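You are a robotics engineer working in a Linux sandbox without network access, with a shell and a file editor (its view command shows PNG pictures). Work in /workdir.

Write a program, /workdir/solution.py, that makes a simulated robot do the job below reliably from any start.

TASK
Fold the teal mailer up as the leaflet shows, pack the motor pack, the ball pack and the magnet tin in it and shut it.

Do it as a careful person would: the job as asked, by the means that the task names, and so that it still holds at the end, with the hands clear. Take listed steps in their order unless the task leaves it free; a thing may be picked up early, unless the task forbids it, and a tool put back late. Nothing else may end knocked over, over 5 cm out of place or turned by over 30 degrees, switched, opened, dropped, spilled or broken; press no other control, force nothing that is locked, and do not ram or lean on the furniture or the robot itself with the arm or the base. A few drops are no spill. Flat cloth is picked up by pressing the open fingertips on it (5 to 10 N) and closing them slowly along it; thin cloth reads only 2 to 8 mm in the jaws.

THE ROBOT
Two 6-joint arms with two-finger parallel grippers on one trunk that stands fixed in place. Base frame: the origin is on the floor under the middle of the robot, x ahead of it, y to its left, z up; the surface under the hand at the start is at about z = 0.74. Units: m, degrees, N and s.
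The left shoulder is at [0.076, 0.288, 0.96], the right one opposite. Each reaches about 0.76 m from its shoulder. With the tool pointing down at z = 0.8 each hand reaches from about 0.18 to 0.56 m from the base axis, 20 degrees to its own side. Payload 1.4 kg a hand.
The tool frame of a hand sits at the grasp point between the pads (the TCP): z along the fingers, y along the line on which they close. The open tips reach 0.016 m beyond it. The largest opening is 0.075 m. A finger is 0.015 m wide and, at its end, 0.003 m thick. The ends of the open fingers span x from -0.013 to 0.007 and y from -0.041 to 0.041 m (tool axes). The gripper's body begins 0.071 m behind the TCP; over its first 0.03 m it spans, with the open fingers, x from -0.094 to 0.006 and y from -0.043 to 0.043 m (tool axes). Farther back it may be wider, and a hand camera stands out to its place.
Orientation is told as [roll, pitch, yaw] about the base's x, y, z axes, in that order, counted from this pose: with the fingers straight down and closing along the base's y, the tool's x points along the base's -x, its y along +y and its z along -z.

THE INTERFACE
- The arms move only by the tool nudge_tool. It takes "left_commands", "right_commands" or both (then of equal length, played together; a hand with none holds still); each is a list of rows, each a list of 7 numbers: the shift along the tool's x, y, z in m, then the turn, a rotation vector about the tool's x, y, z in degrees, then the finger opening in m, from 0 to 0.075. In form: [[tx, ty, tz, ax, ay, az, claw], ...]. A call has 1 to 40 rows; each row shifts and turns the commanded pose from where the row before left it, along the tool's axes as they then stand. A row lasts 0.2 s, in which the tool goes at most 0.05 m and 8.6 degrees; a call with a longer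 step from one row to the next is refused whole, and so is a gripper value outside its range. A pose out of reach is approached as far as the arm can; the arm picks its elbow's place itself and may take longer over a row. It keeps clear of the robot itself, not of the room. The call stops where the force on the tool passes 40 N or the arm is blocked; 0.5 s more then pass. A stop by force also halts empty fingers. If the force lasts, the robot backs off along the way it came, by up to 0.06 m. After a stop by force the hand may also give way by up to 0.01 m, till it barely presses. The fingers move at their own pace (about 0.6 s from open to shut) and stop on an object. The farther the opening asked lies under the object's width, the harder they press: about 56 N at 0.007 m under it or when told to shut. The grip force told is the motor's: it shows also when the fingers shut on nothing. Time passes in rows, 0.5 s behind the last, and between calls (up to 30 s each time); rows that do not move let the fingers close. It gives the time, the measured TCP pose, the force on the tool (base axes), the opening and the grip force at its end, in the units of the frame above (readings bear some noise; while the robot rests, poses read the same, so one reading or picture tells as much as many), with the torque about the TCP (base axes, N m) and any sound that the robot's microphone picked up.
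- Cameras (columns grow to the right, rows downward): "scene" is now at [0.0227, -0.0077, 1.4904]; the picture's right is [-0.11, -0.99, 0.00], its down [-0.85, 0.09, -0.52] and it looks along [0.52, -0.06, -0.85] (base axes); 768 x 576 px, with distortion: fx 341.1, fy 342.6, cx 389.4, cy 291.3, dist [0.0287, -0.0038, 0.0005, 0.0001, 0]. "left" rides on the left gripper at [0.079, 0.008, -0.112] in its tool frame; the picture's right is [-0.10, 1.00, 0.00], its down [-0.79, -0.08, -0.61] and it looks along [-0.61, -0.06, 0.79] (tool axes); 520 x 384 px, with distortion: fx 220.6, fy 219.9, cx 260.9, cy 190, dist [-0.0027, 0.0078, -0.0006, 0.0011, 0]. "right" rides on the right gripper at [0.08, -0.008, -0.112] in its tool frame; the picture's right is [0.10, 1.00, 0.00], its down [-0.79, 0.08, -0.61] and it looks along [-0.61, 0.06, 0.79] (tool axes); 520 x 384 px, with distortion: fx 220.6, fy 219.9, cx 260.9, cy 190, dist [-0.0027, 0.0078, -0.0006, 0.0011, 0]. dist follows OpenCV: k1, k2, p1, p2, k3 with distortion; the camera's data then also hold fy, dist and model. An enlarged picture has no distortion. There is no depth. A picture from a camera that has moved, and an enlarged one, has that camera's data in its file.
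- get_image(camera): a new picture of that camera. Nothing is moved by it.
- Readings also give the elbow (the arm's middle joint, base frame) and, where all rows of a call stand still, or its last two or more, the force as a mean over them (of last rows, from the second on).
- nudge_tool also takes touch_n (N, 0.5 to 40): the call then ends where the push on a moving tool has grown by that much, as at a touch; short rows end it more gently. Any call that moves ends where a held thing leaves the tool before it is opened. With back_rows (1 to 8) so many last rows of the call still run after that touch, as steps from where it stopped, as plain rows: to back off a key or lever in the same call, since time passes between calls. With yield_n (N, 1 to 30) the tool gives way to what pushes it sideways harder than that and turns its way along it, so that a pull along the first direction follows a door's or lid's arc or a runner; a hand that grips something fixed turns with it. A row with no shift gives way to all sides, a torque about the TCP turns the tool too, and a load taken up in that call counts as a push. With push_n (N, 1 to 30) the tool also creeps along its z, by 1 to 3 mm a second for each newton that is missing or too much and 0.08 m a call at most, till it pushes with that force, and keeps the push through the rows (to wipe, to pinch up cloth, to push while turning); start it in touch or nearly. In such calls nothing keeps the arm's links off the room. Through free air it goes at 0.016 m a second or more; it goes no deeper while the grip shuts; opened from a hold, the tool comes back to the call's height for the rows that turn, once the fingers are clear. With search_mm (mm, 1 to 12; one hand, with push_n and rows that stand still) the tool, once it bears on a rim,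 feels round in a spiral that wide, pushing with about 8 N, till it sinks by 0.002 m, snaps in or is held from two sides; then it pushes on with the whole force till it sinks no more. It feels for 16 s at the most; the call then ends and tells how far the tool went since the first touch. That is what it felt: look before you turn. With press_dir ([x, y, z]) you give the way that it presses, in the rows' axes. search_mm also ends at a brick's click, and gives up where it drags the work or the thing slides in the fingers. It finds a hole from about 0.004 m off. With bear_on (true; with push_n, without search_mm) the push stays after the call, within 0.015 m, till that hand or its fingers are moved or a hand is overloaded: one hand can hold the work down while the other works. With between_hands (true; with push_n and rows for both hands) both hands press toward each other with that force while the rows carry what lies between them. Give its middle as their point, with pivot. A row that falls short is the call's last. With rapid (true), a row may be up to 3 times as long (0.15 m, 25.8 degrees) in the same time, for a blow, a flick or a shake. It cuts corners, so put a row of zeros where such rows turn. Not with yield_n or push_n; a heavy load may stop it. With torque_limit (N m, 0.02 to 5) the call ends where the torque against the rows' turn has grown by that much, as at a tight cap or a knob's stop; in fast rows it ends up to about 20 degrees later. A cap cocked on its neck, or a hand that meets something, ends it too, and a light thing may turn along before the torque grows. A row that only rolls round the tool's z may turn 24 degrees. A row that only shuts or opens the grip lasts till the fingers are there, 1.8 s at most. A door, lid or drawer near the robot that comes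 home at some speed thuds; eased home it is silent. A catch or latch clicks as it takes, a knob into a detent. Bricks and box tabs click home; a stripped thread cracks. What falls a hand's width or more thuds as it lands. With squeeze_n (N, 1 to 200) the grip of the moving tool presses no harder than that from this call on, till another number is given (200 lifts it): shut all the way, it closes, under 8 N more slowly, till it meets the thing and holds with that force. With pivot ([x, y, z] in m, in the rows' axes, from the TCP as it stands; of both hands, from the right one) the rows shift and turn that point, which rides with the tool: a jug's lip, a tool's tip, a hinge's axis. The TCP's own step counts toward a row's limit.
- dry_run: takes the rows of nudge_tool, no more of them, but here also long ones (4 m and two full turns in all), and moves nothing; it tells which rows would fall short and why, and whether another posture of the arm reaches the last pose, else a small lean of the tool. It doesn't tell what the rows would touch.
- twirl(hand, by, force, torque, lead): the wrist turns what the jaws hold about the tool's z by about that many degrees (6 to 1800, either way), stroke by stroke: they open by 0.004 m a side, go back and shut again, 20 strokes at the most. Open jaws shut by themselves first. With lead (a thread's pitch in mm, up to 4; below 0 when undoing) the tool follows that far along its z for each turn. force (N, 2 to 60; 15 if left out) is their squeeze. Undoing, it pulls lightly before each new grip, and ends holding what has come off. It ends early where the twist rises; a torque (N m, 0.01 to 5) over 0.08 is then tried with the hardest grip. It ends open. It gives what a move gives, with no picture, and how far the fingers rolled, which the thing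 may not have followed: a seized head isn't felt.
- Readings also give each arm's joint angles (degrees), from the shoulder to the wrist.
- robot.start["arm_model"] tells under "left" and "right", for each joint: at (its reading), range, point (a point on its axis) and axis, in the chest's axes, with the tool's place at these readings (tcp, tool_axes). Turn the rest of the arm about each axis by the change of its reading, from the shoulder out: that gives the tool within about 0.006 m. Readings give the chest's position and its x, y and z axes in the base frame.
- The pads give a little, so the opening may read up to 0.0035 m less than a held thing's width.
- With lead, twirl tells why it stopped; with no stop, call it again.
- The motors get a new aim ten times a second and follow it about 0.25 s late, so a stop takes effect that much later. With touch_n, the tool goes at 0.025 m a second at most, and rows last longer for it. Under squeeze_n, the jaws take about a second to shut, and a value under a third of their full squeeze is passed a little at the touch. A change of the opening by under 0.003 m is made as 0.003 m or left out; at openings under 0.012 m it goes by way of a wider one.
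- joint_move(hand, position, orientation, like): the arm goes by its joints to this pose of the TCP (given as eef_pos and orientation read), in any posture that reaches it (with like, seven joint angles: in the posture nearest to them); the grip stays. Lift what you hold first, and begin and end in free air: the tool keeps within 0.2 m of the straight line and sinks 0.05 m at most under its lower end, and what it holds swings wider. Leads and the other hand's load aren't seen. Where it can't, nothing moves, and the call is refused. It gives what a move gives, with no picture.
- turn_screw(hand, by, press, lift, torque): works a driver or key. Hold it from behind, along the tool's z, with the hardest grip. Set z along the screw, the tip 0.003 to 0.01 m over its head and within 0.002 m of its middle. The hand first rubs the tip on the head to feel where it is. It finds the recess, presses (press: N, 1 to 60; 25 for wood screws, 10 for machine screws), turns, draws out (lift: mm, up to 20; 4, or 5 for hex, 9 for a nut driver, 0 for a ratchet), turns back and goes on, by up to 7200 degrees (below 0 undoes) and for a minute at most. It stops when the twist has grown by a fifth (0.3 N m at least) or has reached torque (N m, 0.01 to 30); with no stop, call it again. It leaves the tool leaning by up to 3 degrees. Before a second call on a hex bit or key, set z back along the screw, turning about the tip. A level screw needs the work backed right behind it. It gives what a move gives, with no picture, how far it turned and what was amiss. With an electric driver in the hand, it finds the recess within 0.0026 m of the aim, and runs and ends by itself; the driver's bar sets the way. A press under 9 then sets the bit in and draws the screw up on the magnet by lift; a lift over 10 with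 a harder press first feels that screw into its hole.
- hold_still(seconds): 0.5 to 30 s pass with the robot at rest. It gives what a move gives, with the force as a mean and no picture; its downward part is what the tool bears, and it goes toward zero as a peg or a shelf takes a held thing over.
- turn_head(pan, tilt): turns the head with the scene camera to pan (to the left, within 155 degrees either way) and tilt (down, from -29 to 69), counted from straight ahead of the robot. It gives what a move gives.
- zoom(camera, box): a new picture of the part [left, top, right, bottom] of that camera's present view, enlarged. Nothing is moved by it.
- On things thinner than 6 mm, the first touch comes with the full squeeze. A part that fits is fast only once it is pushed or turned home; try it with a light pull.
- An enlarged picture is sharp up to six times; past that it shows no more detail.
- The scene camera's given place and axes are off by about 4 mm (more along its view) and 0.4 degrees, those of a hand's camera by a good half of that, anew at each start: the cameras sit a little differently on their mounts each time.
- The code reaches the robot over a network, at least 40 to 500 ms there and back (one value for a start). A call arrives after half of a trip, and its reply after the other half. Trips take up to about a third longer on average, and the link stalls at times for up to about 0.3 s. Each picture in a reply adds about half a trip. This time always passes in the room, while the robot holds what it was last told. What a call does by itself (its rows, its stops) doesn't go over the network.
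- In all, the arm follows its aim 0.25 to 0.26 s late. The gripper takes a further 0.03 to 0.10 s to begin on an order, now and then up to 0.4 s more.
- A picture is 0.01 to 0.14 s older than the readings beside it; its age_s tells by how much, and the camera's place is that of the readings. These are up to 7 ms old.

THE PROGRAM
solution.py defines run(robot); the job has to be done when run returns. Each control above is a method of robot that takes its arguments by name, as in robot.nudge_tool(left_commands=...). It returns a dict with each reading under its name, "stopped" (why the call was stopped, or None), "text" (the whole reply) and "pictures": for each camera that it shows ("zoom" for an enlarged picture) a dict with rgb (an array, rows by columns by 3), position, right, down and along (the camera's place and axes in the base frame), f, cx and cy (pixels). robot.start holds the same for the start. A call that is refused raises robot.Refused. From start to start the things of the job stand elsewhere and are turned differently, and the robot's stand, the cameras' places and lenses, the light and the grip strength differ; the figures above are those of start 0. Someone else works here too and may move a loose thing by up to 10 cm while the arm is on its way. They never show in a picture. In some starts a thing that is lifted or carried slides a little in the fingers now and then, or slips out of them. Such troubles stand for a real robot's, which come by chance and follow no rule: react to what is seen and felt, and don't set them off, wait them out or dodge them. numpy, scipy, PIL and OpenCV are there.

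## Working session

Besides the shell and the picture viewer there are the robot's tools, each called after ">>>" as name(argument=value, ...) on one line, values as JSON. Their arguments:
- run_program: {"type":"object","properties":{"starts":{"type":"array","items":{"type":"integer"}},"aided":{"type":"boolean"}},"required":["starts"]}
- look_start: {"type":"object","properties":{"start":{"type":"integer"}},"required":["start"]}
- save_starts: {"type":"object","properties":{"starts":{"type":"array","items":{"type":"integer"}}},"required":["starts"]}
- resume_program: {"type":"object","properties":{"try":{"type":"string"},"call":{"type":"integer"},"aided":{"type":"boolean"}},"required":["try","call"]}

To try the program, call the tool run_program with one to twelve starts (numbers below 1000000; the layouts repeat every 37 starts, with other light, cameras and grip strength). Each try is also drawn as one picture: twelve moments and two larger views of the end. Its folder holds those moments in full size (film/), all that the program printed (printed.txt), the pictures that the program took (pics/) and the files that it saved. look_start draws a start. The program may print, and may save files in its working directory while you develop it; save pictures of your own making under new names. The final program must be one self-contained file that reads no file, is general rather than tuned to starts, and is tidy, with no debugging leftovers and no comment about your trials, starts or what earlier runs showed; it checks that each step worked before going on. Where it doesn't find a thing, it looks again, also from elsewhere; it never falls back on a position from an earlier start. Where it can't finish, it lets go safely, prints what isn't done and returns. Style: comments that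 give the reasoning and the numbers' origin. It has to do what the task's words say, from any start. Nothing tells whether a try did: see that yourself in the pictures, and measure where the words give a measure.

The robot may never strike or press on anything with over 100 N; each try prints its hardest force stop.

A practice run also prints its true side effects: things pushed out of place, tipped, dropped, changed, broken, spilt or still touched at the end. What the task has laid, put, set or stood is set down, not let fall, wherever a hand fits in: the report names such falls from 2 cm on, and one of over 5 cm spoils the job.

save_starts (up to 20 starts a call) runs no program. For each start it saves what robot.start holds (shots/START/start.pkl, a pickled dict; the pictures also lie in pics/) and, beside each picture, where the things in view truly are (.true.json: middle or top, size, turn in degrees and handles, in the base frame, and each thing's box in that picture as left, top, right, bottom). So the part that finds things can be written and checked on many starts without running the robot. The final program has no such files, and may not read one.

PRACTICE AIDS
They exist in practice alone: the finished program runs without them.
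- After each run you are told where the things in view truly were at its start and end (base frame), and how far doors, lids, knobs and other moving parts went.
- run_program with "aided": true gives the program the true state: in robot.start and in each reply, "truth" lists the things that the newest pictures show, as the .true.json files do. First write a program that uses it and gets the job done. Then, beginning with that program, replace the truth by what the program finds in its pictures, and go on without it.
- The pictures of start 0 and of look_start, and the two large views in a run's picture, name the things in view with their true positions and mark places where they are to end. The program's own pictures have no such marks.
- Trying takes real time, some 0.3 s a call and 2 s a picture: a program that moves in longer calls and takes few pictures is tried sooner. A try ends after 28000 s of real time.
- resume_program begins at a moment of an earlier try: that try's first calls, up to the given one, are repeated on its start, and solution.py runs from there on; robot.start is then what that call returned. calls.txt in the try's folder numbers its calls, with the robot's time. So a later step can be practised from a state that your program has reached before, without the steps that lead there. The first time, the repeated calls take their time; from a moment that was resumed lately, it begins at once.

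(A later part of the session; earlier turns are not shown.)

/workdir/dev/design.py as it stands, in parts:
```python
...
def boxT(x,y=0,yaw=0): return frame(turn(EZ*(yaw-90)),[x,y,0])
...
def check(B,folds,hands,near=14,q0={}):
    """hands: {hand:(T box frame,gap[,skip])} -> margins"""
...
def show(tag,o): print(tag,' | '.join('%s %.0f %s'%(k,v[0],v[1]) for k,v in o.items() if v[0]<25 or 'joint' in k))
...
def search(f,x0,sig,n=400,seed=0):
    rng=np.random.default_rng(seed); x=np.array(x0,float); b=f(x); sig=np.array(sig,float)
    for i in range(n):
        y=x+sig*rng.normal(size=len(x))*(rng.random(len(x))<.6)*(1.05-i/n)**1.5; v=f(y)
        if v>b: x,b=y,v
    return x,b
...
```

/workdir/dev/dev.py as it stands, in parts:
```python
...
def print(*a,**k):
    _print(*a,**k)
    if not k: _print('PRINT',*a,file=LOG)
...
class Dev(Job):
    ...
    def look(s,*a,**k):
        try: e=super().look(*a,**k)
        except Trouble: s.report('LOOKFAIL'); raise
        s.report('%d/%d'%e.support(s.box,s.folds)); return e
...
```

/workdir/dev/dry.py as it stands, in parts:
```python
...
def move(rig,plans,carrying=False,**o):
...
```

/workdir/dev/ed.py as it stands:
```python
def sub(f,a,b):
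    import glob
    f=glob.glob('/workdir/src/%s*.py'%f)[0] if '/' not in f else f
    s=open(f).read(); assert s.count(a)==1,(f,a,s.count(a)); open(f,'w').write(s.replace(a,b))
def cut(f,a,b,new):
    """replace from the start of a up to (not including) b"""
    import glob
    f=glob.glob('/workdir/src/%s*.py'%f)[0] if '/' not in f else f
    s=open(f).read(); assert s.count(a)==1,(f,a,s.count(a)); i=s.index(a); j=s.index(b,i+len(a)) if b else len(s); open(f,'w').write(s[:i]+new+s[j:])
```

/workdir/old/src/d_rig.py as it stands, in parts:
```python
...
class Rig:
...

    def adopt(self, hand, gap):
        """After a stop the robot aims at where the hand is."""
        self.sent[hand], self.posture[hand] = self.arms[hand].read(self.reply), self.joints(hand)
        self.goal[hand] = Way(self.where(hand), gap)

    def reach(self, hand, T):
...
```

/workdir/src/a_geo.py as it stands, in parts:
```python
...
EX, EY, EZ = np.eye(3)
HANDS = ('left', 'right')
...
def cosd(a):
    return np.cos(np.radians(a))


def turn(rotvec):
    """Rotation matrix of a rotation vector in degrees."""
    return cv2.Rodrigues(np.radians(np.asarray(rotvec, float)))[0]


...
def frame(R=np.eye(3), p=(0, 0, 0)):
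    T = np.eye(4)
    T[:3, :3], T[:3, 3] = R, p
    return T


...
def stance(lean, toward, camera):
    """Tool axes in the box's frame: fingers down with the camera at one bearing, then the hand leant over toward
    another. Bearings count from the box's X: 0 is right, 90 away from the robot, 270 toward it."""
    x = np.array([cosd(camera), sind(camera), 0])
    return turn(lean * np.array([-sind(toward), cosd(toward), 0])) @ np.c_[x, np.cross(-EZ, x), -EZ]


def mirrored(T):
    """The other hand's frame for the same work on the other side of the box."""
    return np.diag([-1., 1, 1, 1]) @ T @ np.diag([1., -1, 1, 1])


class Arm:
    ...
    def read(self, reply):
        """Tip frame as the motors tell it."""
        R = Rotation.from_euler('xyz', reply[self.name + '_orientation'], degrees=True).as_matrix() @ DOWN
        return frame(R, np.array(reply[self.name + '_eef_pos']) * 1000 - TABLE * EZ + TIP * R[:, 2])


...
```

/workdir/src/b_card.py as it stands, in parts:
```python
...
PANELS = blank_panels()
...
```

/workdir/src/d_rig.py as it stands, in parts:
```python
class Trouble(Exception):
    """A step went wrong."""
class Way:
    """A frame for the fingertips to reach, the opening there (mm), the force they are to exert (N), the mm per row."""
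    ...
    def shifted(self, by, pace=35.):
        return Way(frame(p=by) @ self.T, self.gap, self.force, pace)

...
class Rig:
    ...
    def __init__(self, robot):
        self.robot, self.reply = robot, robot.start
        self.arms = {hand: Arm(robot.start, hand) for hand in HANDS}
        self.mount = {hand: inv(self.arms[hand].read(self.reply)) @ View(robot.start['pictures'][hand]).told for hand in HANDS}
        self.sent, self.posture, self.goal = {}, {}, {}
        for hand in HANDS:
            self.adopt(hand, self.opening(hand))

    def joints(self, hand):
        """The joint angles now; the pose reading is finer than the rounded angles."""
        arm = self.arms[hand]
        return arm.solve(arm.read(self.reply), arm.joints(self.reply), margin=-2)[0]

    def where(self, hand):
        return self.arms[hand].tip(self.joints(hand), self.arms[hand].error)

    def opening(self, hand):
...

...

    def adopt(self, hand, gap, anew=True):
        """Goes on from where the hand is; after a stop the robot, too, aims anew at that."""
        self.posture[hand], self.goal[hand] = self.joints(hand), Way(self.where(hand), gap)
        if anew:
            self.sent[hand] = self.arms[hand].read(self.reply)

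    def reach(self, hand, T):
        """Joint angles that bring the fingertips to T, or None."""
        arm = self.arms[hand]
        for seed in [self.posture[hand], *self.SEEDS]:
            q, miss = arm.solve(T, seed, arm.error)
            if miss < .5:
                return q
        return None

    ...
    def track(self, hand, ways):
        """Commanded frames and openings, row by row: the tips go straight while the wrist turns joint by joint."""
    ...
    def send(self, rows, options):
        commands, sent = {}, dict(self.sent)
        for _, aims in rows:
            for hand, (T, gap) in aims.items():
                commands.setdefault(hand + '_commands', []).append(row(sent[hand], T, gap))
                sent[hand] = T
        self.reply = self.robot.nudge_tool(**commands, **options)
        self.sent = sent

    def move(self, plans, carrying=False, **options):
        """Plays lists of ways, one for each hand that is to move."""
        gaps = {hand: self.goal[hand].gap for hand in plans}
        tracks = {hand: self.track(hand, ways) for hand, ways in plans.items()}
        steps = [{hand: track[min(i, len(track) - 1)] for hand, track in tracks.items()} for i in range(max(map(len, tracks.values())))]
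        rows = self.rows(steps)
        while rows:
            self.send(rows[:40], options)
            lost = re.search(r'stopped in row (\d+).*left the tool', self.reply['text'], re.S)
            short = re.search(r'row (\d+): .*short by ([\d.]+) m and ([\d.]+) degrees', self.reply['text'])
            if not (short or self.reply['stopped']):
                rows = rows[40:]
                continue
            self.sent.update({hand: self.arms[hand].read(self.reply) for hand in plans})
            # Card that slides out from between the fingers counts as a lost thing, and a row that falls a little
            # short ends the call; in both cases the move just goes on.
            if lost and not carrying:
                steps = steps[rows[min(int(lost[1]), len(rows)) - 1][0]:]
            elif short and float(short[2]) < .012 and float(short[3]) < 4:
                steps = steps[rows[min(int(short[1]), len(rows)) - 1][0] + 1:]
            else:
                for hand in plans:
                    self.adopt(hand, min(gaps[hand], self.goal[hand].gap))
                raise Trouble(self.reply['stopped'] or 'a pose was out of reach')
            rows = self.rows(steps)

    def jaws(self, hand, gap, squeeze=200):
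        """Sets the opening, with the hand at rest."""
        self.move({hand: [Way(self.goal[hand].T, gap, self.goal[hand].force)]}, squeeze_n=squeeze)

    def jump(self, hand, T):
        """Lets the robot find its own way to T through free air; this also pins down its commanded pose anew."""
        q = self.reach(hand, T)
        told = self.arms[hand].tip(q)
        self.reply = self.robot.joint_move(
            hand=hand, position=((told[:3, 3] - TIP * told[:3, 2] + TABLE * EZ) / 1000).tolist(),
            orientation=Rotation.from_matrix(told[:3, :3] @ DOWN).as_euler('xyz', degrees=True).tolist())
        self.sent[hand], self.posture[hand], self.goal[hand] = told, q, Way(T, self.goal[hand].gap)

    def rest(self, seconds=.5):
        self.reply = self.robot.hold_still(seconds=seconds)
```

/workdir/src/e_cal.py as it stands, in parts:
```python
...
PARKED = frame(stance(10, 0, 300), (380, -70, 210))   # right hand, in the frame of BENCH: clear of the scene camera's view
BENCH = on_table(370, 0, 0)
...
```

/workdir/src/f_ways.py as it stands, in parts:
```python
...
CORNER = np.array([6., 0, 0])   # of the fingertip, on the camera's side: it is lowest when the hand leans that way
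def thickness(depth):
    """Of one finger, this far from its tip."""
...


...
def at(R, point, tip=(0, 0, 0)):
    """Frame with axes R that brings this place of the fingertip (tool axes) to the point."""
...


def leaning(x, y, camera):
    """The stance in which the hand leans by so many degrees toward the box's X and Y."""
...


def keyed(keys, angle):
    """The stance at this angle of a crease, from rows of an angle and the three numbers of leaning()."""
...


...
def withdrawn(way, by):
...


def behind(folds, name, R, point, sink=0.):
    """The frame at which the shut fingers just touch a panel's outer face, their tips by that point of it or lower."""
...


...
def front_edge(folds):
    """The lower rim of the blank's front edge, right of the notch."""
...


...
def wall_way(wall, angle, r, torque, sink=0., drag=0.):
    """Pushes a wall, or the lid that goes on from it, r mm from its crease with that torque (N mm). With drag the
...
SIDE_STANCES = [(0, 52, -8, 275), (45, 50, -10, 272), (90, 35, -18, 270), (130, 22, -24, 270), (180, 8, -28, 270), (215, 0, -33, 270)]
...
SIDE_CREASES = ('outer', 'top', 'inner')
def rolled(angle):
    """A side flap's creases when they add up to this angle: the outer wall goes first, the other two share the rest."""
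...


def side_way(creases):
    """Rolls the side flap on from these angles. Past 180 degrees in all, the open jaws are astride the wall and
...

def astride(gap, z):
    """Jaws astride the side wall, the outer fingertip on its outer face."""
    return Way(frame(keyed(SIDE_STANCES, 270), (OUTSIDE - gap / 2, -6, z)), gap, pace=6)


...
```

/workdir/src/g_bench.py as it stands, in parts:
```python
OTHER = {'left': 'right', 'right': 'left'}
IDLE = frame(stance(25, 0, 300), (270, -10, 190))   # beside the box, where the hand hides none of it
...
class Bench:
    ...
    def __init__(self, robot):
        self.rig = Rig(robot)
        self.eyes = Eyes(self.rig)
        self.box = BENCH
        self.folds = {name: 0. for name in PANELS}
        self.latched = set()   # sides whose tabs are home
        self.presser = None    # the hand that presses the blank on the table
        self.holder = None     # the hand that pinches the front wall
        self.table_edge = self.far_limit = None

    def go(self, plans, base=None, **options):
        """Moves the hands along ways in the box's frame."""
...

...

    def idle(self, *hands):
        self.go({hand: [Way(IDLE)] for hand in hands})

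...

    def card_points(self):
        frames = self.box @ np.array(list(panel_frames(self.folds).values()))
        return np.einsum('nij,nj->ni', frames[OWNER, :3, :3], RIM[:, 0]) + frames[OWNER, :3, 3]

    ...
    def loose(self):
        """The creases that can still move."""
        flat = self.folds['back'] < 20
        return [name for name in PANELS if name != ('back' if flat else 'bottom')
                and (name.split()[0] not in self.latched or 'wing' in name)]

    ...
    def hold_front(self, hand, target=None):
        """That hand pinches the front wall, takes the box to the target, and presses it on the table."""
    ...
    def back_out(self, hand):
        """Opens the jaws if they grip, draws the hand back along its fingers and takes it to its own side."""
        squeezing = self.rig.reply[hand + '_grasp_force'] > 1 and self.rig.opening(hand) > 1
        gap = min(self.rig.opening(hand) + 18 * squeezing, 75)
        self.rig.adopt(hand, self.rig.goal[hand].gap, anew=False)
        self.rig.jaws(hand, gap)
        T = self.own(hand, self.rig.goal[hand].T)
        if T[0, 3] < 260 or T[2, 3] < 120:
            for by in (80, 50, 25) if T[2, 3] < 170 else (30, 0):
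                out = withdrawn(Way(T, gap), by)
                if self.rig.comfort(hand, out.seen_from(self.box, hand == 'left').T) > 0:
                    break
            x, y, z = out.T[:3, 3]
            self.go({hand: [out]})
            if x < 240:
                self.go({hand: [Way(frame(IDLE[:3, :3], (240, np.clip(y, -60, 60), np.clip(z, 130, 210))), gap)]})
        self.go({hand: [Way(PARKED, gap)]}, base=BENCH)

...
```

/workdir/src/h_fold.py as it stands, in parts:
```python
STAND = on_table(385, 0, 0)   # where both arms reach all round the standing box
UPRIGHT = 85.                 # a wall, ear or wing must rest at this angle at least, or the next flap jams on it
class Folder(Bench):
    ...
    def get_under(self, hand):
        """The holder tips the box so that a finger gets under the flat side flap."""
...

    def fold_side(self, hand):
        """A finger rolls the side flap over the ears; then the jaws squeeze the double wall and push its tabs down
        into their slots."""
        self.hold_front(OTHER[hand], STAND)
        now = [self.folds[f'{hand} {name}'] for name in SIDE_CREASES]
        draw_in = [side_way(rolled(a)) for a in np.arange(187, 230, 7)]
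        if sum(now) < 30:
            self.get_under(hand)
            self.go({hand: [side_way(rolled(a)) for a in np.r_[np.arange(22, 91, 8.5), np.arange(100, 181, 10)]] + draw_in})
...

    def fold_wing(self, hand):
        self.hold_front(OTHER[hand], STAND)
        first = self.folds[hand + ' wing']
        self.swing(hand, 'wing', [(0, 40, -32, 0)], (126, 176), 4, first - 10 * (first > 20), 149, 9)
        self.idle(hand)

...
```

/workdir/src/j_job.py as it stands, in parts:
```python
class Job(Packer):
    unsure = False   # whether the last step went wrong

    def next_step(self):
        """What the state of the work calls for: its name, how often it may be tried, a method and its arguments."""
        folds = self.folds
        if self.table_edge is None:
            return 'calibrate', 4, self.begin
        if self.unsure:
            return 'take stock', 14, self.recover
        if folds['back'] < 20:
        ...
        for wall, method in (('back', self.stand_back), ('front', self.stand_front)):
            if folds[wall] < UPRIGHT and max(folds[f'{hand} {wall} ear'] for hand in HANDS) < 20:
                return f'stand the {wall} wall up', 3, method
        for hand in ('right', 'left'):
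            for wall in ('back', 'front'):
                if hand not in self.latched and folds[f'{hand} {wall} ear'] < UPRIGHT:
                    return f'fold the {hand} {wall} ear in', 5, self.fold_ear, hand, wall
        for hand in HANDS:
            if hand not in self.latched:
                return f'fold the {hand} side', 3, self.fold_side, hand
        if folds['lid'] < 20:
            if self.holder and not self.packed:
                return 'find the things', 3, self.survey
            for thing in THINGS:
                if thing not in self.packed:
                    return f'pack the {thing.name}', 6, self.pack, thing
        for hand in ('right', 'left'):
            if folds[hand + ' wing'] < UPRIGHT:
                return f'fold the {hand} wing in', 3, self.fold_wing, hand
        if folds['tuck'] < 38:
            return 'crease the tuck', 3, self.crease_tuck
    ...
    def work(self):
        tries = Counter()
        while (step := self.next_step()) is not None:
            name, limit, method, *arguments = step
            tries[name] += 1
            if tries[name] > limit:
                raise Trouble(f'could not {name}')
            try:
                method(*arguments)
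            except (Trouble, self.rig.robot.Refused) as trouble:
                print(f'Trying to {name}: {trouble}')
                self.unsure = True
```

```bash
cd /workdir; dev/sm 064; W=170 dev/lg 064_start4 | sed -n '/STEP fold the right back ear/,/STEP find the things/p'
```

```text
== 064_start1
Cal0 CleTab40 LayMaiStr52 LayMaiStr60 LayMaiStr66 RaiBot74 Fro83 StaBac94 StaFro105 RigBacEar111 RigBacEar122 RigFroEar126 LefBacEar130 LefBacEar143 LefFroEar147 LefSid151 [LI 99/65] LefSid164 
   !! 165 stopped in row 26 (left hand): the force on the tool passed its limit at 44 N (the readings are from after the stop); the commanded pose is now the measured one
   PRINT Trying to fold the left side: stopped in row 26 (left hand): the force on the tool passed its limit at 44 N (the readings are from after the stop); the commanded po
 TakSto165 [LFE 20/89] LefFroEar181 [LFE 21/89] [LFE 21/89] [LFE 20/89 LBE 100/85] LefFroEar190 [LFE 102/89 LBE 100/85 LT 44/37] LefSid194 [LI 99/70] [LI 61/70] LefSid204 
   PRINT Traceback (most recent call last):
   END #204 real 551 s
== 064_start13
Cal0 LayMaiStr40 LayMaiStr48 LayMaiStr56 RaiBot64 Fro73 StaBac84 [F 75/68] StaFro95 RigBacEar101 RigBacEar112 RigFroEar116 LefBacEar120 LefBacEar133 LefFroEar137 LefSid141 cc RigSid153 cc FinThi174 Mot184 Bal197 MagTin210 {moto [-50.   1.] -1 m2.6 ball [49.  5.] 1 m3.7 magn [ 2. -1.] -1 m0.3} RigWin223 LefWin233 CreTuc247 ShuLid255 Non271 
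   END #271 real 677 s
== 064_start2
Cal0 CleTab40 LayMaiStr52 LayMaiStr60 RaiBot68 RaiBot79 Fro86 StaBac97 StaFro108 RigBacEar114 RigBacEar125 RigFroEar129 LefBacEar133 LefBacEar146 LefFroEar150 LefSid154 cc RigSid166 
   !! 180 stopped in row 6 (right hand): the held thing left the tool; the commanded pose is now the measured one
 cc FinThi188 Mot198 
   !! 201 stopped in row 5 (left hand): the force on the tool passed its limit at 40 N (the readings are from after the stop); the commanded pose is now the measured one
   PRINT Trying to pack the motor pack: stopped in row 5 (left hand): the force on the tool passed its limit at 40 N (the readings are from after the stop); the commanded po
 TakSto201 Mot214 Bal227 MagTin240 {moto [-50.   3.] -2 m3.0 ball [50.  6.] -4 m3.7 magn [-0. -1.] -1 m0.3} RigWin253 LefWin263 CreTuc277 ShuLid285 Non301 
   END #301 real 700 s
== 064_start3
Cal0 CleTab40 CleTab52 LayMaiStr64 LayMaiStr72 LayMaiStr80 RaiBot86 
   !! 90 right hand out of reach, approached as far as the arm can: row 17 (row 17: the arm would meet the robot's body; short by 0.007 m and 0.0 degrees)
   !! 91 right hand out of reach, approached as far as the arm can: row 1 (row 1: the arm would meet the robot's body; short by 0.016 m and 0.0 degrees)
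   PRINT Trying to raise the bottom: a pose was out of reach
 TakSto91 RaiBot109 
   !! 113 right hand out of reach, approached as far as the arm can: row 17 (row 17: the arm would meet the robot's body; short by 0.008 m and 0.0 degrees)
   !! 114 right hand out of reach, approached as far as the arm can: row 1 (row 1: the arm would meet the robot's body; short by 0.017 m and 0.0 degrees)
   PRINT Trying to raise the bottom: a pose was out of reach
 TakSto114 RaiBot132 
   !! 136 right hand out of reach, approached as far as the arm can: row 17 (row 17: the arm would meet the robot's body; short by 0.008 m and 0.0 degrees)
   !! 137 right hand out of reach, approached as far as the arm can: row 1 (row 1: the arm would meet the robot's body; short by 0.018 m and 0.0 degrees)
   PRINT Trying to raise the bottom: a pose was out of reach
 TakSto137 RaiBot155 
   !! 159 right hand out of reach, approached as far as the arm can: row 17 (row 17: the arm would meet the robot's body; short by 0.007 m and 0.0 degrees)
   !! 160 right hand out of reach, approached as far as the arm can: row 1 (row 1: the arm would meet the robot's body; short by 0.017 m and 0.0 degrees)
   PRINT Trying to raise the bottom: a pose was out of reach
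 TakSto160 RaiBot178 
   !! 182 right hand out of reach, approached as far as the arm can: row 17 (row 17: the arm would meet the robot's body; short by 0.007 m and 0.0 degrees)
   !! 183 right hand out of reach, approached as far as the arm can: row 1 (row 1: the arm would meet the robot's body; short by 0.016 m and 0.0 degrees)
   PRINT Trying to raise the bottom: a pose was out of reach
 TakSto183 RaiBot201 
   !! 205 right hand out of reach, approached as far as the arm can: row 16 (row 16: the arm would meet the robot's body; short by 0.004 m and 0.0 degrees)
   !! 206 right hand out of reach, approached as far as the arm can: row 1 (row 1: the arm would meet the robot's body; short by 0.012 m and 0.0 degrees)
   PRINT Trying to raise the bottom: a pose was out of reach
 TakSto206 RaiBot224 
   !! 228 right hand out of reach, approached as far as the arm can: row 17 (row 17: the arm would meet the robot's body; short by 0.009 m and 0.0 degrees)
   !! 229 right hand out of reach, approached as far as the arm can: row 1 (row 1: the arm would meet the robot's body; short by 0.019 m and 0.0 degrees)
   PRINT Trying to raise the bottom: a pose was out of reach
 TakSto229 RaiBot247 
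   !! 251 right hand out of reach, approached as far as the arm can: row 16 (row 16: the arm would meet the robot's body; short by 0.005 m and 0.0 degrees)
   !! 252 right hand out of reach, approached as far as the arm can: row 1 (row 1: the arm would meet the robot's body; short by 0.013 m and 0.0 degrees)
   PRINT Trying to raise the bottom: a pose was out of reach
 TakSto252 RaiBot270 
   PRINT Traceback (most recent call last):
   END #270 real 404 s
== 064_start4
Cal0 CleTab40 LayMaiStr52 LayMaiStr59 RaiBot67 Fro76 StaBac87 StaFro98 RigBacEar104 RigBacEar115 RigFroEar119 LefBacEar123 LefBacEar136 LefFroEar140 LefSid144 RigSid156 cc FinThi177 Mot187 Bal200 Bal212 MagTin225 {moto [-51.   2.] -0 m2.8 ball [48.  6.] 0 m4.0 magn [ 1. -0.] 1 m0.3} RigWin238 LefWin248 CreTuc262 ShuLid270 Non286 
   END #286 real 712 s
== 064_start8
Cal0 CleTab40 LayMaiStr52 LayMaiStr60 RaiBot68 Fro77 StaBac88 StaFro99 RigBacEar105 RigBacEar116 RigFroEar120 LefBacEar124 LefBacEar137 LefFroEar141 LefSid145 LefSid158 
   !! 159 stopped in row 26 (left hand): the force on the tool passed its limit at 50 N (the readings are from after the stop); the commanded pose is now the measured one
   PRINT Trying to fold the left side: stopped in row 26 (left hand): the force on the tool passed its limit at 50 N (the readings are from after the stop); the commanded po
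 TakSto159 [LFE 20/89] LefFroEar175 [LFE 20/89] [LFE 20/89 LBE 99/88] [LFE 20/89 LBE 99/89 LT 43/36] LefFroEar184 [LFE 20/89 LBE 99/89] LefFroEar188 [LFE 102/88 LBE 99/88] LefSid192 [LI 99/70] [LI 51/70] LefSid202 
   PRINT Traceback (most recent call last):
   END #202 real 581 s
STEP fold the right back ear in #104 t=247
let_go:1095 #105 | l [186 29 55] e[-3.1 -0.5 -0.2] f[1 0 2] g19.9
let_go:1096 #106 | l [269 -10 190] e[-1.2 -0.2 0.1] f[0 0 0]
  ~394/460 #107 box [364. 0.5 -3.5] true-est [-2. 1.5 0.5] tilt 0 F 88 B 92 LFE -15 LBE -25 RFE -16 RBE -25
hold_front:1080 #108 | l [33 -56 31] e[-1.4 -1.3 1.1] f[-1 0 -2] g2.1
hold_front:1085 #109 | l [33 -58 31] e[-0.5 -2.8 1. ] f[-3 0 -4] g2.1
hold_front:1088 #110 | l [35 -56 28] e[0.9 -1.6 -1.3] f[-2 0 -15] g2.1
  ~319/448 #111 box [383.6 -0.4 -0. ] true-est [-1.6 2.4 1. ] tilt 0 F 89 B 90 LFE -15 LBE -26 RFE -15 RBE -25
swing:1307 #112 | r [89 18 30] e[-0.9 -0.3 2.8] f[-7 3 -4]
swing:1310 #114 | r [190 0 81] e[0.7 0.6 -0.3] f[-1 1 0]
  ~312/434 #115 box [383.6 -0.3 0. ] true-est [-1.6 2.3 1. ] tilt 0 F 89 B 87 LFE -15 LBE -26 RFE -15 RBE 63
STEP fold the right back ear in #115 t=278
swing:1307 #116 | r [68 33 19] e[0.1 2.6 2. ] f[-3 4 -5]
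swing:1310 #118 | r [178 -9 77] e[0.8 0.6 -0.3] f[1 -2 2]
  ~322/446 #119 box [383.8 -0.4 0.2] true-est [-1.8 1.4 0.8] tilt 0 F 89 B 81 LFE -15 LBE -26 RFE -15 RBE 88 RO -3
STEP fold the right front ear in #119 t=300
swing:1307 #120 | r [70 -34 29] e[0.8 -6.3 0.7] f[-2 -1 -2]
swing:1310 #122 | r [179 -40 87] e[1.1 0.5 -1.4] f[3 -1 4]
  ~326/448 #123 box [384.1 -0.3 0.2] true-est [-2.1 2.3 0.8] tilt 0 F 89 B 81 LFE -15 LBE -26 RFE 91 RBE 88
STEP fold the left back ear in #123 t=322
let_go:1098 #124 | l [32 -55 31] e[-2.5 -0.3 2.4] f[-1 0 -3] g2.1
let_go:1099 #125 | l [33 -56 30] e[-1.2 -0.9 1.6] f[-1 0 -3] g24.1
let_go:1100 #126 | l [77 -55 69] e[-1.2 -0.7 -0.8] f[2 0 4] g24.1
let_go:1101 #127 | l [268 -11 191] e[-1.8 -0.7 0.6] f[0 0 -1]
  ~414/480 #128 box [384. -1. 0.2] true-est [-2. 2. 0.8] tilt 0 F 88 B 81 LFE -15 LBE -25 RFE 91 RBE 88
hold_front:1080 #129 | r [34 -55 30] e[0.4 -0.2 0.7] f[-3 0 -3] g2.1
hold_front:1085 #130 | r [35 -55 30] e[0.9 -0.1 0.1] f[-2 0 -2] g2.1
hold_front:1088 #131 | r [37 -54 28] e[3.4 -0.2 -2. ] f[-4 0 -16] g2.1
  ~331/447 #132 box [386.1 -0.2 -0.1] true-est [-2.1 2.2 0.1] tilt 0 F 89 B 81 LFE -15 LBE -25 RFE 91 RBE 89
swing:1307 #133 | l [88 21 35] e[-2.2 -1.2 2.2] f[-3 1 -1]
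swing:1310 #135 | l [189 3 84] e[-0. -0.9 0. ] f[-1 1 -1]
  ~306/417 #136 box [386.1 -0.3 -0.1] true-est [-2.1 2.3 0.1] tilt 0 F 89 B 85 LFE -15 LBE 64 RFE 91 RBE 89
STEP fold the left back ear in #136 t=352
swing:1307 #137 | l [66 32 20] e[-1.8 1.5 2.2] f[-3 3 -4]
swing:1310 #139 | l [177 -9 79] e[0.1 0.2 1. ] f[-4 3 -6]
  ~316/428 #140 box [386.2 -0.3 -0.3] true-est [-2.2 2.3 0.3] tilt 0 F 89 B 81 LFE -15 LBE 87 LO -3 RFE 91 RBE 89
STEP fold the left front ear in #140 t=374
swing:1307 #141 | l [71 -36 30] e[1.4 -7.7 1.5] f[-3 -1 -5]
swing:1310 #143 | l [178 -41 88] e[0.2 -0.5 -0.2] f[-1 0 -1]
  ~315/430 #144 box [386.3 -0.6 -0.2] true-est [-2.3 2.6 0.2] tilt 0 F 89 B 81 LFE 92 LBE 87 RFE 91 RBE 89
STEP fold the left side #144 t=396
get_under:1332 #145 | r [42 -56 43] e[2.6 0.2 -1.9] f[-1 -1 0] g2.1 | l [251 -7 90] e[0.5 -1. 0.4] f[-2 0 -1]
get_under:1333 #146 | l [214 -8 5] e[0.6 -1.9 1.3] f[-3 0 -2]
get_under:1334 #147 | r [40 -58 28] e[3.2 -2. -2. ] f[-4 0 -17] g2.1
fold_side:1344 #148 | l [79 -6 38] e[-2.1 -0.1 1.7] f[0 2 -7] g37.4
fold_side:1350 #149 | l [84 -3 21] e[-2.7 2.5 3.1] f[0 2 -6] g26.6
fold_side:1351 #150 | l [92 -3 21] e[-3.1 3.3 3.3] f[0 1 -5] g8.4
fold_side:1354 #151 | l [92 -3 21] e[-3. 3.3 3.2] f[0 1 -5] g9.1
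fold_side:1355 #152 | l [93 -3 11] e[-2.2 2.6 1.3] f[0 0 -14] g9.1
fold_side:1356 #153 | l [96 -5 14] e[1. 0.6 0. ] f[0 0 0] g26.2
fold_side:1357 #154 | l [95 -49 81] e[-0.3 0.4 -0.3] f[1 0 1] g26.2
fold_side:1358 #155 | l [271 -11 191] e[0.8 -0.8 1.3] f[-2 0 -3]
  ~265/359 #156 box [386.4 -4.9 -1.1] true-est [-1.4 1.9 0.1] tilt 0 F 88 B 82 LFE 90 LBE 90 LO 89 LT 80(76!) LI 99(103!) RFE 91 RBE 88
STEP fold the right side #156 t=427
let_go:1098 #157 | r [34 -55 30] e[-1.6 1.9 2.7] f[-2 0 -5] g2.1
let_go:1099 #158 | r [35 -56 29] e[-0.3 1.5 1.1] f[-1 0 -2] g24.1
let_go:1100 #159 | r [80 -57 69] e[0.9 0.5 -0.8] f[1 0 1] g24.1
let_go:1101 #160 | r [271 -10 191] e[1.1 -0. 0.5] f[0 0 -1]
  ~359/410 #161 box [386.6 -4.3 -1.1] true-est [-1.6 2.3 1.1] tilt 0 F 88 B 83 RFE 91 RBE 88
hold_front:1080 #162 | l [35 -56 30] e[1.3 -0.7 0.7] f[-4 0 -5] g2.1
hold_front:1085 #163 | l [35 -54 31] e[0.6 0.6 0.8] f[-2 0 -3] g2.1
hold_front:1088 #164 | l [36 -54 28] e[2.1 -0.3 -1.7] f[-3 0 -14] g2.1
  ~293/393 #165 box [385. -1.8 -0.3] true-est [-2. 1.8 0.3] tilt 0 F 89 B 82 RFE 91 RBE 88
get_under:1332 #166 | l [42 -55 37] e[0.5 -0.9 0.8] f[-3 0 -4] g2.1 | r [252 -6 91] e[1.7 0.3 1. ] f[-3 1 -3]
get_under:1333 #167 | r [215 -6 4] e[1.7 0.4 0.4] f[-3 1 -2]
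get_under:1334 #168 | l [40 -56 28] e[2.8 -1.7 -1.6] f[-5 0 -17] g2.1
fold_side:1344 #169 | r [80 -6 37] e[-1. 0.3 0.4] f[0 1 -3] g37.4
fold_side:1350 #170 | r [85 -2 20] e[-1.4 4.2 2. ] f[0 -1 0] g25.9
fold_side:1351 #171 | r [93 -1 20] e[-2. 4.7 2.2] f[0 -2 0] g8.4
fold_side:1354 #172 | r [93 -1 20] e[-1.9 4.7 2.2] f[0 -2 0] g9.1
   !! 173 heard: click, click
fold_side:1355 #173 | r [93 -3 11] e[-1.3 3.2 1.2] f[0 0 -13] g9.1
fold_side:1356 #174 | r [96 -5 14] e[0.9 1.5 -0.1] f[0 -1 2] g26.2
fold_side:1357 #175 | r [96 -48 81] e[0.8 1.4 0.2] f[0 0 0] g26.2
fold_side:1358 #176 | r [271 -10 190] e[1.4 0.2 0.5] f[-1 0 -2]
  ~222/305 #177 box [385.4 2. 0.2] true-est [-2.4 2. 0.8] tilt 0 F 88 B 87 RFE 90 RBE 90 RO 89 RT 80 RI 99
STEP find the things #177 t=469
```

```bash
cd /workdir; W=170 dev/lg 064_start8 | sed -n '/STEP fold the left front ear/,$p' | head -70; ls runs/064_start8/*.state; ls runs/064_start4/*.state; ls start0 start0/pics; cat runs/064_start4/printed.txt | tail -30
```

```text
STEP fold the left front ear in #141 t=373
swing:1307 #142 | l [68 -35 30] e[-0.8 -6.2 1.4] f[-1 -1 -3]
swing:1310 #144 | l [178 -40 89] e[-0.6 0.7 0.2] f[0 -1 1]
  ~309/380 #145 box [387.4 1.3 0. ] true-est [-11.4 1.7 -0. ] tilt 0 F 88 B 80 LFE 91 LBE 89 RFE 89 RBE 88 RO -3
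STEP fold the left side #145 t=394
get_under:1332 #146 | r [43 -57 43] e[1.8 -0.9 -2.5] f[1 -1 3] g2.0 | l [250 -5 90] e[-0.4 1.3 -0.1] f[0 0 1]
get_under:1333 #147 | l [212 -7 4] e[-0.8 -0.6 0.3] f[1 0 1]
get_under:1334 #148 | r [40 -57 28] e[2.3 -1.2 -1.3] f[-3 0 -17] g2.0
fold_side:1344 #149 | l [79 -6 39] e[-1.7 0.2 1.7] f[0 2 -7] g38.1
fold_side:1350 #150 | l [85 -3 22] e[-1.4 2.6 3.5] f[0 2 -7] g25.5
fold_side:1351 #151 | l [93 -3 20] e[-1.9 2.7 2.2] f[-1 0 -3] g8.2
fold_side:1354 #152 | l [93 -4 20] e[-2.3 2.4 2.1] f[-1 0 -3] g8.8
fold_side:1355 #153 | l [94 -3 15] e[-0.6 2.5 4.9] f[0 5 -26] g9.2
fold_side:1356 #154 | l [92 -5 16] e[-3.1 1.4 2.2] f[1 1 -4] g26.2
fold_side:1357 #155 | l [95 -48 80] e[-0.2 1.3 -1.1] f[1 -2 5] g26.2
fold_side:1358 #156 | l [270 -11 190] e[-0.2 -1.1 0.4] f[0 0 -1]
  ~268/365 #157 box [387.5 -1. 0.1] true-est [-11.5 2. -0.1] tilt 0 F 87 B 81 LFE 90 LBE 90 LO 50 LT 80 LI 99 RFE 89 RBE 88
  ~300/353 #158 box [387.4 -1. 0.2] true-est [-11.4 2. -0.2] tilt 0 F 87 B 80 LFE 90 LBE 90 LO 51 LT 42 LI 60 RFE 89 RBE 88
STEP fold the left side #158 t=423
   !! 159 stopped in row 26 (left hand): the force on the tool passed its limit at 50 N (the readings are from after the stop); the commanded pose is now the measured one
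fold_side:1347 #159 | l [97 -6 64] e[0. 0. 0.] f[0 0 0] g58.8
PRINT Trying to fold the left side: stopped in row 26 (left hand): the force on the tool passed its limit at 50 N (the readings are from after the stop); the commanded po
STEP take stock #159 t=432
back_out:1109 #160 | l [98 -8 60] e[1.4 -2.2 -3.6] f[-1 -2 7] g75.1
back_out:1117 #161 | l [91 -53 123] e[-0.2 -3.2 -7.5] f[1 -3 14] g74.8
back_out:1119 #162 | l [241 -55 123] e[0.9 -4.8 -7.5] f[6 3 16] g74.8
back_out:1120 #163 | l [381 -87 203] e[0. -0.9 -7.4] f[2 4 20] g74.8
back_out:1109 #164 | r [19 -47 46] e[-15.5 8.8 16.7] f[-2 1 -13] g20.1
back_out:1117 #165 | r [85 -47 98] e[-8.1 10. 12.6] f[-2 0 -13] g20.1
back_out:1119 #166 | r [234 -47 128] e[-5.6 10.1 -1.5] f[10 -1 9] g20.1
back_out:1120 #167 | r [380 -77 198] e[1.4 11.2 -12.3] f[9 1 31] g20.1
  ~406/462 #171 box [390.5 -2.3 0.8] true-est [-11.5 2.3 0.2] tilt 0 F 87 B 81 LFE 20(89!) LBE 99 LO 50 LT 43(37!) LI 61(65!) RFE 89 RBE 87
  things moto [392. 376.] 166 m1.1 d[-11.   2.] | ball [511. 262.] 3 m0.7 d[-11.   2.] | magn [ 468. -382.] 2 m0.4 d[-11.   2.] packed 
STEP fold the left front ear in #175 t=448
  ~404/460 #176 box [390.5 -2.3 0.8] true-est [-11.5 2.3 0.2] tilt 0 F 87 B 81 LFE 20(89!) LBE 99 LO 50 LT 43(37!) LI 61(65!) RFE 89 RBE 87
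hold_front:1080 #177 | r [35 -54 31] e[1.1 1.7 1.4] f[-4 1 -5] g2.0
hold_front:1085 #178 | r [35 -50 31] e[1. 5.1 1.3] f[-1 -1 -2] g2.0
hold_front:1088 #179 | r [35 -52 29] e[0.7 2. -0.9] f[-2 0 -14] g2.0
  ~302/368 #180 box [389.4 2.1 -0.1] true-est [-11.4 1.9 0.1] tilt 0 F 89 B 81 LFE 20(89!) LBE 99(88!) LO 50 LT 43 LI 61 RFE 89 RBE 87
swing:1307 #181 | l [108 -33 20] e[38.8 -5.2 -7.6] f[-17 -4 -10]
swing:1310 #183 | l [177 -40 89] e[-1.1 0.5 1.1] f[-2 0 -1]
  ~305/369 #184 box [390.8 -1.5 -0.8] true-est [-11.8 2.5 -0.2] tilt 0 F 89 B 81 LFE 20(89!) LBE 99(89!) LO 51 LT 43(36!) LI 60(64!) RFE 89 RBE 88
STEP fold the left front ear in #184 t=485
swing:1307 #185 | l [84 -60 27] e[14.7 -32.1 -1.1] f[-7 4 -6]
swing:1310 #187 | l [179 -38 88] e[1.1 1.7 0.2] f[-1 0 -1]
  ~306/379 #188 box [403.4 -4. -4. ] true-est [-11.4 2. -0. ] tilt 0 F 87 B 82 LFE 20(89!) LBE 99(89!) LO 51 LT 42(36!) LI 60(64!) RFE 89 RBE 88 RO -3
STEP fold the left front ear in #188 t=505
swing:1307 #189 | l [100 -61 29] e[31.2 -31.4 0.3] f[-15 1 -17]
swing:1310 #191 | l [178 -41 88] e[-0. -0.4 -1.4] f[2 -1 3]
  ~307/381 #192 box [414. -7. -4.3] true-est [-11. 2. -0.7] tilt 0 F 85 B 82 LFE 102(88!) LBE 99(88!) LO 51 LT 42(36!) LI 60(64!) RFE 89 RBE 88 RO -3
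STEP fold the left side #192 t=525
fold_side:1347 #193 | l [83 -9 35] e[2.1 -2.9 -1.4] f[0 0 -3] g38.1
fold_side:1350 #194 | l [89 -5 19] e[2.2 1. 0.7] f[-1 0 -1] g26.9
fold_side:1351 #195 | l [97 -5 18] e[1.8 0.7 0.3] f[-1 -1 0] g8.2
fold_side:1354 #196 | l [96 -6 18] e[1.6 -0.1 0.2] f[-1 0 -1] g8.8
fold_side:1355 #197 | l [98 -5 10] e[3.1 0.7 0.2] f[-1 1 -14] g9.2
fold_side:1356 #198 | l [93 -4 14] e[-1.3 1.8 0.4] f[0 -1 2] g26.2
fold_side:1357 #199 | l [96 -47 82] e[1.2 2.8 1. ] f[0 0 0] g26.2
fold_side:1358 #200 | l [270 -8 189] e[-0.4 2.4 -0.8] f[0 0 1]
  ~262/361 #201 box [408.6 -1.9 -1.3] true-est [-11.6 1.9 0.3] tilt 0 F 84 B 84 LFE 90 LBE 90 LO 51 LT 80 LI 99(70!) RFE 89 RBE 88
  ~287/389 #202 box [408.5 -1.8 -1.3] true-est [-11.5 1.8 0.3] tilt 0 F 84 B 84 LFE 90 LBE 90 LO 51 LT 51 LI 51(70!) RFE 89 RBE 87
STEP fold the left side #202 t=547
Trouble: could not fold the left side
PRINT Traceback (most recent call last):
Trouble: could not fold the left side
END #202 real 581 s
runs/064_start8/s000.state
runs/064_start8/s040.state
runs/064_start8/s052.state
runs/064_start8/s060.state
runs/064_start8/s068.state
runs/064_start8/s077.state
runs/064_start8/s088.state
runs/064_start8/s099.state
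runs/064_start8/s105.state
runs/064_start8/s116.state
runs/064_start8/s120.state
runs/064_start8/s124.state
runs/064_start8/s137.state
runs/064_start8/s141.state
runs/064_start8/s145.state
runs/064_start8/s158.state
runs/064_start8/s159.state
runs/064_start8/s175.state
runs/064_start8/s184.state
runs/064_start8/s188.state
runs/064_start8/s192.state
runs/064_start8/s202.state
runs/064_start4/s000.state
runs/064_start4/s040.state
runs/064_start4/s052.state
runs/064_start4/s059.state
runs/064_start4/s067.state
runs/064_start4/s076.state
runs/064_start4/s087.state
runs/064_start4/s098.state
runs/064_start4/s104.state
runs/064_start4/s115.state
runs/064_start4/s119.state
runs/064_start4/s123.state
runs/064_start4/s136.state
runs/064_start4/s140.state
runs/064_start4/s144.state
runs/064_start4/s156.state
runs/064_start4/s177.state
runs/064_start4/s187.state
runs/064_start4/s200.state
runs/064_start4/s212.state
runs/064_start4/s225.state
runs/064_start4/s238.state
runs/064_start4/s248.state
runs/064_start4/s262.state
runs/064_start4/s270.state
runs/064_start4/s286.state
start0:
pics

start0/pics:
000_left.json
000_left.png
000_right.json
000_right.png
000_scene.json
000_scene.png
DONE
```

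```bash
cd /workdir; cat > /tmp/e1.py <<'E'
exec(open('/workdir/dev/ed.py').read())
cut('d_','    def move(self, plans','    def jaws(','''    def move(self, plans, carrying=False, **options):
        """Plays lists of ways, one for each hand that is to move."""
        gaps = {hand: self.goal[hand].gap for hand in plans}
        tracks = {hand: self.track(hand, ways) for hand, ways in plans.items()}
        steps = [{hand: track[min(i, len(track) - 1)] for hand, track in tracks.items()} for i in range(max(map(len, tracks.values())))]
        rows = self.rows(steps)
        while rows:
            self.send(rows[:40], options)
            lost = re.search(r'stopped in row (\\d+).*left the tool', self.reply['text'], re.S)
            short = re.search(r'row (\\d+): .*short by ([\\d.]+) m and ([\\d.]+) degrees', self.reply['text'])
            if not (short or self.reply['stopped']):
                rows = rows[40:]
                continue
            resting = {hand: (self.sent[hand], self.goal[hand].gap) for hand in HANDS if hand not in plans and not short}
            for hand in (*plans, *resting):   # after a stop the robot aims both hands at where they are
                self.sent[hand] = self.arms[hand].read(self.reply)
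                self.adrift.add(hand)
            # Card that slides out from between the fingers counts as a lost thing, and a row that falls a little
            # short ends the call; in both cases the move just goes on.
            if lost and not carrying:
                steps = [resting] * bool(resting) + steps[rows[min(int(lost[1]), len(rows)) - 1][0]:]
            elif short and float(short[2]) < .012 and float(short[3]) < 4:
                steps = steps[rows[min(int(short[1]), len(rows)) - 1][0] + 1:]
            else:
                for hand in plans:
                    self.adopt(hand, min(gaps[hand], self.goal[hand].gap))
                raise Trouble(self.reply['stopped'] or 'a pose was out of reach')
            if lost and resting:
                self.send(self.rows([steps.pop(0)]), {})
            rows = self.rows(steps)

''')
sub('d_','''                steps = [resting] * bool(resting) + steps[rows[min(int(lost[1]), len(rows)) - 1][0]:]
''','''                steps = steps[rows[min(int(lost[1]), len(rows)) - 1][0]:]
                if resting:
                    self.send(self.rows([resting]), {})
''')
sub('d_','''            if lost and resting:
                self.send(self.rows([steps.pop(0)]), {})
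''','')
sub('d_','''        self.sent, self.posture, self.goal = {}, {}, {}
        for hand in HANDS:
''','''        self.sent = {hand: self.arms[hand].read(self.reply) for hand in HANDS}
        self.adrift = set(HANDS)   # hands whose commanded pose is only known roughly
        self.posture, self.goal, self.clicks = {}, {}, 0
        for hand in HANDS:
''')
cut('d_','    def adopt(','    def reach(','''    def adopt(self, hand, gap):
        """Goes on from where the hand is."""
        self.posture[hand], self.goal[hand] = self.joints(hand), Way(self.where(hand), gap)

''')
sub('d_','''        self.reply = self.robot.nudge_tool(**commands, **options)
        self.sent = sent
''','''        self.reply = self.robot.nudge_tool(**commands, **options)
        self.sent = sent
        self.clicks += ''.join(re.findall('heard:.*', self.reply['text'])).count('click')
''')
sub('d_','''Way(T, self.goal[hand].gap)

    def rest''','''Way(T, self.goal[hand].gap)
        self.adrift.discard(hand)

    def rest''')
sub('g_','self.rig.adopt(hand, self.rig.goal[hand].gap, anew=False)','self.rig.adopt(hand, self.rig.goal[hand].gap)')
cut('g_','    def idle(','    def card_points','''    def aside(self, hands, T, base):
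        self.go({hand: [Way(T)] for hand in hands}, base)
        for hand in self.rig.adrift.intersection(hands):
            self.rig.jump(hand, self.rig.goal[hand].T)

    def idle(self, hand):
        self.aside([hand], IDLE, self.box)

    def park(self):
        self.aside(HANDS, PARKED, BENCH)

''')
sub('g_','''        self.latched = set()   # sides whose tabs are home
''','''        self.tabs = {}         # for each side flap that has been rolled over its ears: how many tabs have clicked
        self.latched = set()   # sides whose tabs are home
''')
sub('g_','''        return [name for name in PANELS if name != ('back' if flat else 'bottom')
                and (name.split()[0] not in self.latched or 'wing' in name)]''','''        return [name for name in PANELS if name != ('back' if flat else 'bottom')
                and ('wing' in name or name.split()[0] not in (self.tabs if 'ear' in name else self.latched))]''')
cut('h_','    def fold_side(','    def fold_wing(','''    def straighten_back(self, hand):
        """Folding the ears sets the back wall back, which lifts their ends so that the side flaps cannot come down
        over them. Held 12 degrees past upright, it creeps home again."""
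        self.hold_front(OTHER[hand], STAND)
        first = self.folds['back']
        clear = wall_way('back', first - 5, 200, 0)
        around = [clear.shifted(by) for by in ((180, -60, 50), (30, 0, 50))]
        self.go({hand: [Way(IDLE), *around, clear] + [wall_way('back', a, 200, 7 * (a - first)) for a in np.linspace(first, 103, 6)]})
        self.rig.rest(10)
        self.go({hand: [wall_way('back', 90, 200, 0), clear] + around[::-1]})
        self.idle(hand)
        self.look()

    def roll_side(self, hand):
        """A finger rolls the side flap over the ears, till the open jaws stand astride it."""
        now = [self.folds[f'{hand} {name}'] for name in SIDE_CREASES]
        if sum(now) < 30:
            self.get_under(hand)
            ways = [side_way(rolled(a)) for a in np.r_[np.arange(22, 91, 8.5), np.arange(100, 181, 10), np.arange(187, 230, 7)]]
        elif sum(now) < 220:   # it has sprung back from an earlier try, and its end hangs over the ears
            ways = [outer_way(a) for a in np.linspace(now[0] - 16, 88, 9)] + [side_way(rolled(a)) for a in np.arange(201, 230, 7)]
            ways.insert(0, withdrawn(ways[0], 80))
        else:
            ways = [withdrawn(astride(56, 40), 70), astride(56, 40)]
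        self.tabs.setdefault(hand, 0)
        self.go({hand: ways})

    def fold_side(self, hand):
        """The jaws squeeze the double wall and push its two tabs down into their slots, where they click."""
        self.hold_front(OTHER[hand], STAND)
        clicks = self.rig.clicks
        self.roll_side(hand)
        self.go({hand: [astride(*key) for key in ((37, 30), (33, 22), (30, 18), (26, 18))]})
        for depth in (10, 7):
            self.go({hand: [Way(astride(10, 18).T, 0, pace=2)]})
            if self.rig.opening(hand) < 14:   # three layers of card; more means that the flap has jammed
                self.go({hand: [Way(astride(10, 18).T, 0)] * 5}, squeeze_n=10)   # a light grip lets the inner wall slide down
                self.go({hand: [Way(astride(10, depth).T, 0, -10 * EZ, pace=2)]}, squeeze_n=10)
            self.go({hand: [Way(astride(10, 16).T, max(26, self.rig.opening(hand) + 12))]}, squeeze_n=200)
            if self.tabs[hand] + self.rig.clicks - clicks >= 2:
                break
        self.tabs[hand] += self.rig.clicks - clicks
        self.rig.move({hand: [withdrawn(self.rig.goal[hand], 80)]})
        self.idle(hand)
        self.folds.update({f'{hand} outer': 90., f'{hand} top': 80., f'{hand} inner': 99., f'{hand} front ear': 90., f'{hand} back ear': 90.})
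        self.look({hand + ' outer': (0, 100)})
        if self.folds[hand + ' outer'] < 80:
            self.tabs[hand] = 0
            self.folds.update({f'{hand} top': 42., f'{hand} inner': 62.})
            self.look({hand + ' outer': (0, 100)})
        elif self.tabs[hand] >= 2:
            self.latched.add(hand)
            self.folds.update({f'{hand} outer': 90., f'{hand} top': 80., f'{hand} inner': 99.})

''')
sub('f_','''def astride(gap, z):''','''def outer_way(angle):
    """With the jaws wide open, the outer fingertip pushes the side's outer wall up to this angle."""
    R = keyed(SIDE_STANCES, np.interp(angle, [45, 90], [0, 110]))
    return Way(behind({'right outer': angle}, 'right outer', R, (145, -6)) @ frame(p=37.5 * np.sign(-R[0, 1]) * EY), 75, pace=10)


def astride(gap, z):''')
sub('j_','''            if hand not in self.latched:
                return f'fold the {hand} side', 3, self.fold_side, hand
''','''            if hand not in self.latched:
                if folds['back'] < UPRIGHT and not self.latched and self.last != 'straighten the back wall':
                    return 'straighten the back wall', 4, self.straighten_back, hand
                return f'fold the {hand} side', 4, self.fold_side, hand
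''')
sub('j_','''    unsure = False   # whether the last step went wrong
''','''    last = None      # the name of the last step
    unsure = False   # whether it went wrong
''')
sub('j_','''            tries[name] += 1
''','''            tries[name] += 1
            self.last = name
''')
E
python3 /tmp/e1.py; cat > /tmp/t1.py <<'E'
exec(open('/workdir/dev/design.py').read())
for xc in (353,368):
  B=boxT(xc)
  for lean6,side,ov,so in ((6,35,18,12),(0,35,18,12),(0,35,13,8),(3,35,13,8),(0,28,13,8),(3,25,13,8),(6,25,13,8),(3,45,13,8)):
    R=turn(EX*lean6)@stance(side,0,0); depth=ov/cosd(side)
    T=frame(p=-so*EY)@at(R,front_edge({}),(6,-thickness(depth),-depth))
    o=check(B,{}, {'right':(T,0),'left':(mirrored(at(leaning(39,19,-4),(-5,90,3),CORNER)),0)})
    print(xc,lean6,side,ov,so,'body %.0f %s'%o['r body'],'joint %.0f %s'%o['r joint'][:2],'arms %.0f %s'%o['arms'])
B=STAND; f={'front':90,'back':88,'right front ear':90,'right back ear':90,'right outer':50,'right top':40,'right inner':64}
for a in np.linspace(34,88,9):
    w=outer_way(a); f['right outer']=max(a,50); show('%.0f %s'%(a,w.T[:3,3].round()),check(B,f,{'right':(w.T,75)},near=-1))
for a in (201,208): w=side_way(rolled(a)); print(w.T[:3,3],w.gap)
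E
python3 /tmp/t1.py
```

```text
353 6 35 18 12 body -5 fore joint 27 J3 [ 57  26 148 -27  76 -31] arms 169 body-body
353 0 35 18 12 body 5 fore joint 30 J3 [ 54  26 145 -21  70 -31] arms 157 body-body
353 0 35 13 8 body 9 fore joint 30 J3 [ 53  25 145 -19  70 -32] arms 153 body-body
353 3 35 13 8 body 4 fore joint 29 J3 [ 54  24 146 -22  73 -32] arms 159 body-body
353 0 28 13 8 body 1 fore joint 36 J3 [ 55  25 139  -8  74 -32] arms 139 fore-w2
353 3 25 13 8 body -6 fore joint 37 J3 [ 58  25 138  -6  79 -31] arms 137 fore-w2
353 6 25 13 8 body -11 fore joint 35 J3 [ 59  25 140  -9  82 -30] arms 142 fore-w2
353 3 45 13 8 body 10 fore joint 22 J3 [ 51  28 153 -40  65 -32] arms 163 body-body
368 6 35 18 12 body 4 fore joint 29 J3 [ 54  27 146 -25  75 -33] arms 160 fore-w2
368 0 35 18 12 body 12 fore joint 33 J3 [ 52  27 142 -18  69 -33] arms 151 fore-w2
368 0 35 13 8 body 16 fore joint 33 J3 [ 50  26 142 -16  69 -34] arms 149 fore-w2
368 3 35 13 8 body 12 fore joint 31 J3 [ 52  25 144 -20  71 -34] arms 154 fore-w2
368 0 28 13 8 body 8 fore joint 39 J3 [ 53  26 136  -6  74 -34] arms 131 fore-w2
368 3 25 13 8 body 1 fore joint 39 J3 [ 55  26 136  -5  78 -33] arms 128 fore-w2
368 6 25 13 8 body -3 fore joint 37 J3 [ 57  26 138  -8  81 -33] arms 133 fore-w2
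368 3 45 13 8 body 21 fore joint 24 J3 [ 48  28 151 -37  64 -34] arms 163 body-body
34 [119. -11.  49.] r joint 25 J5 [  6  33 125   4  40  10] | r card 0 right inner [-5 38  0] | r table 17 
41 [115. -11.  55.] r joint 25 J5 [  7  32 125   4  40  11] | r card 2 right inner [ 6 38  0] | r table 24 
48 [111. -11.  61.] r joint 26 J5 [  8  31 125   4  41  13] | r card 2 right wing [-87  38 -64]
54 [105. -11.  66.] r joint 27 J5 [  9  29 125   3  42  16] | r card 2 right outer [ -5 -38   0]
61 [100. -10.  69.] r joint 28 J5 [ 10  28 126   2  43  18] | r card 2 right outer [ -5 -38   0]
68 [ 93. -10.  70.] r joint 34 J5 [ 13  26 127   0  49  21] | r card 2 right outer [ -5 -38   0]
74 [ 86. -10.  70.] r joint 41 J5 [ 16  23 129  -1  56  25] | r card 2 right outer [  6 -38   0]
81 [78. -9. 69.] r joint 46 J3 [ 20  21 129  -1  64  28] | r card 2 right outer [  6 -38   0]
88 [71. -9. 66.] r joint 46 J3 [ 25  20 129  -1  72  30] | r card 2 right outer [  6 -38   0]
[78.7 -6.  56.1] 54.943378111312555
[78.7 -6.  50.8] 51.241960918723166
```

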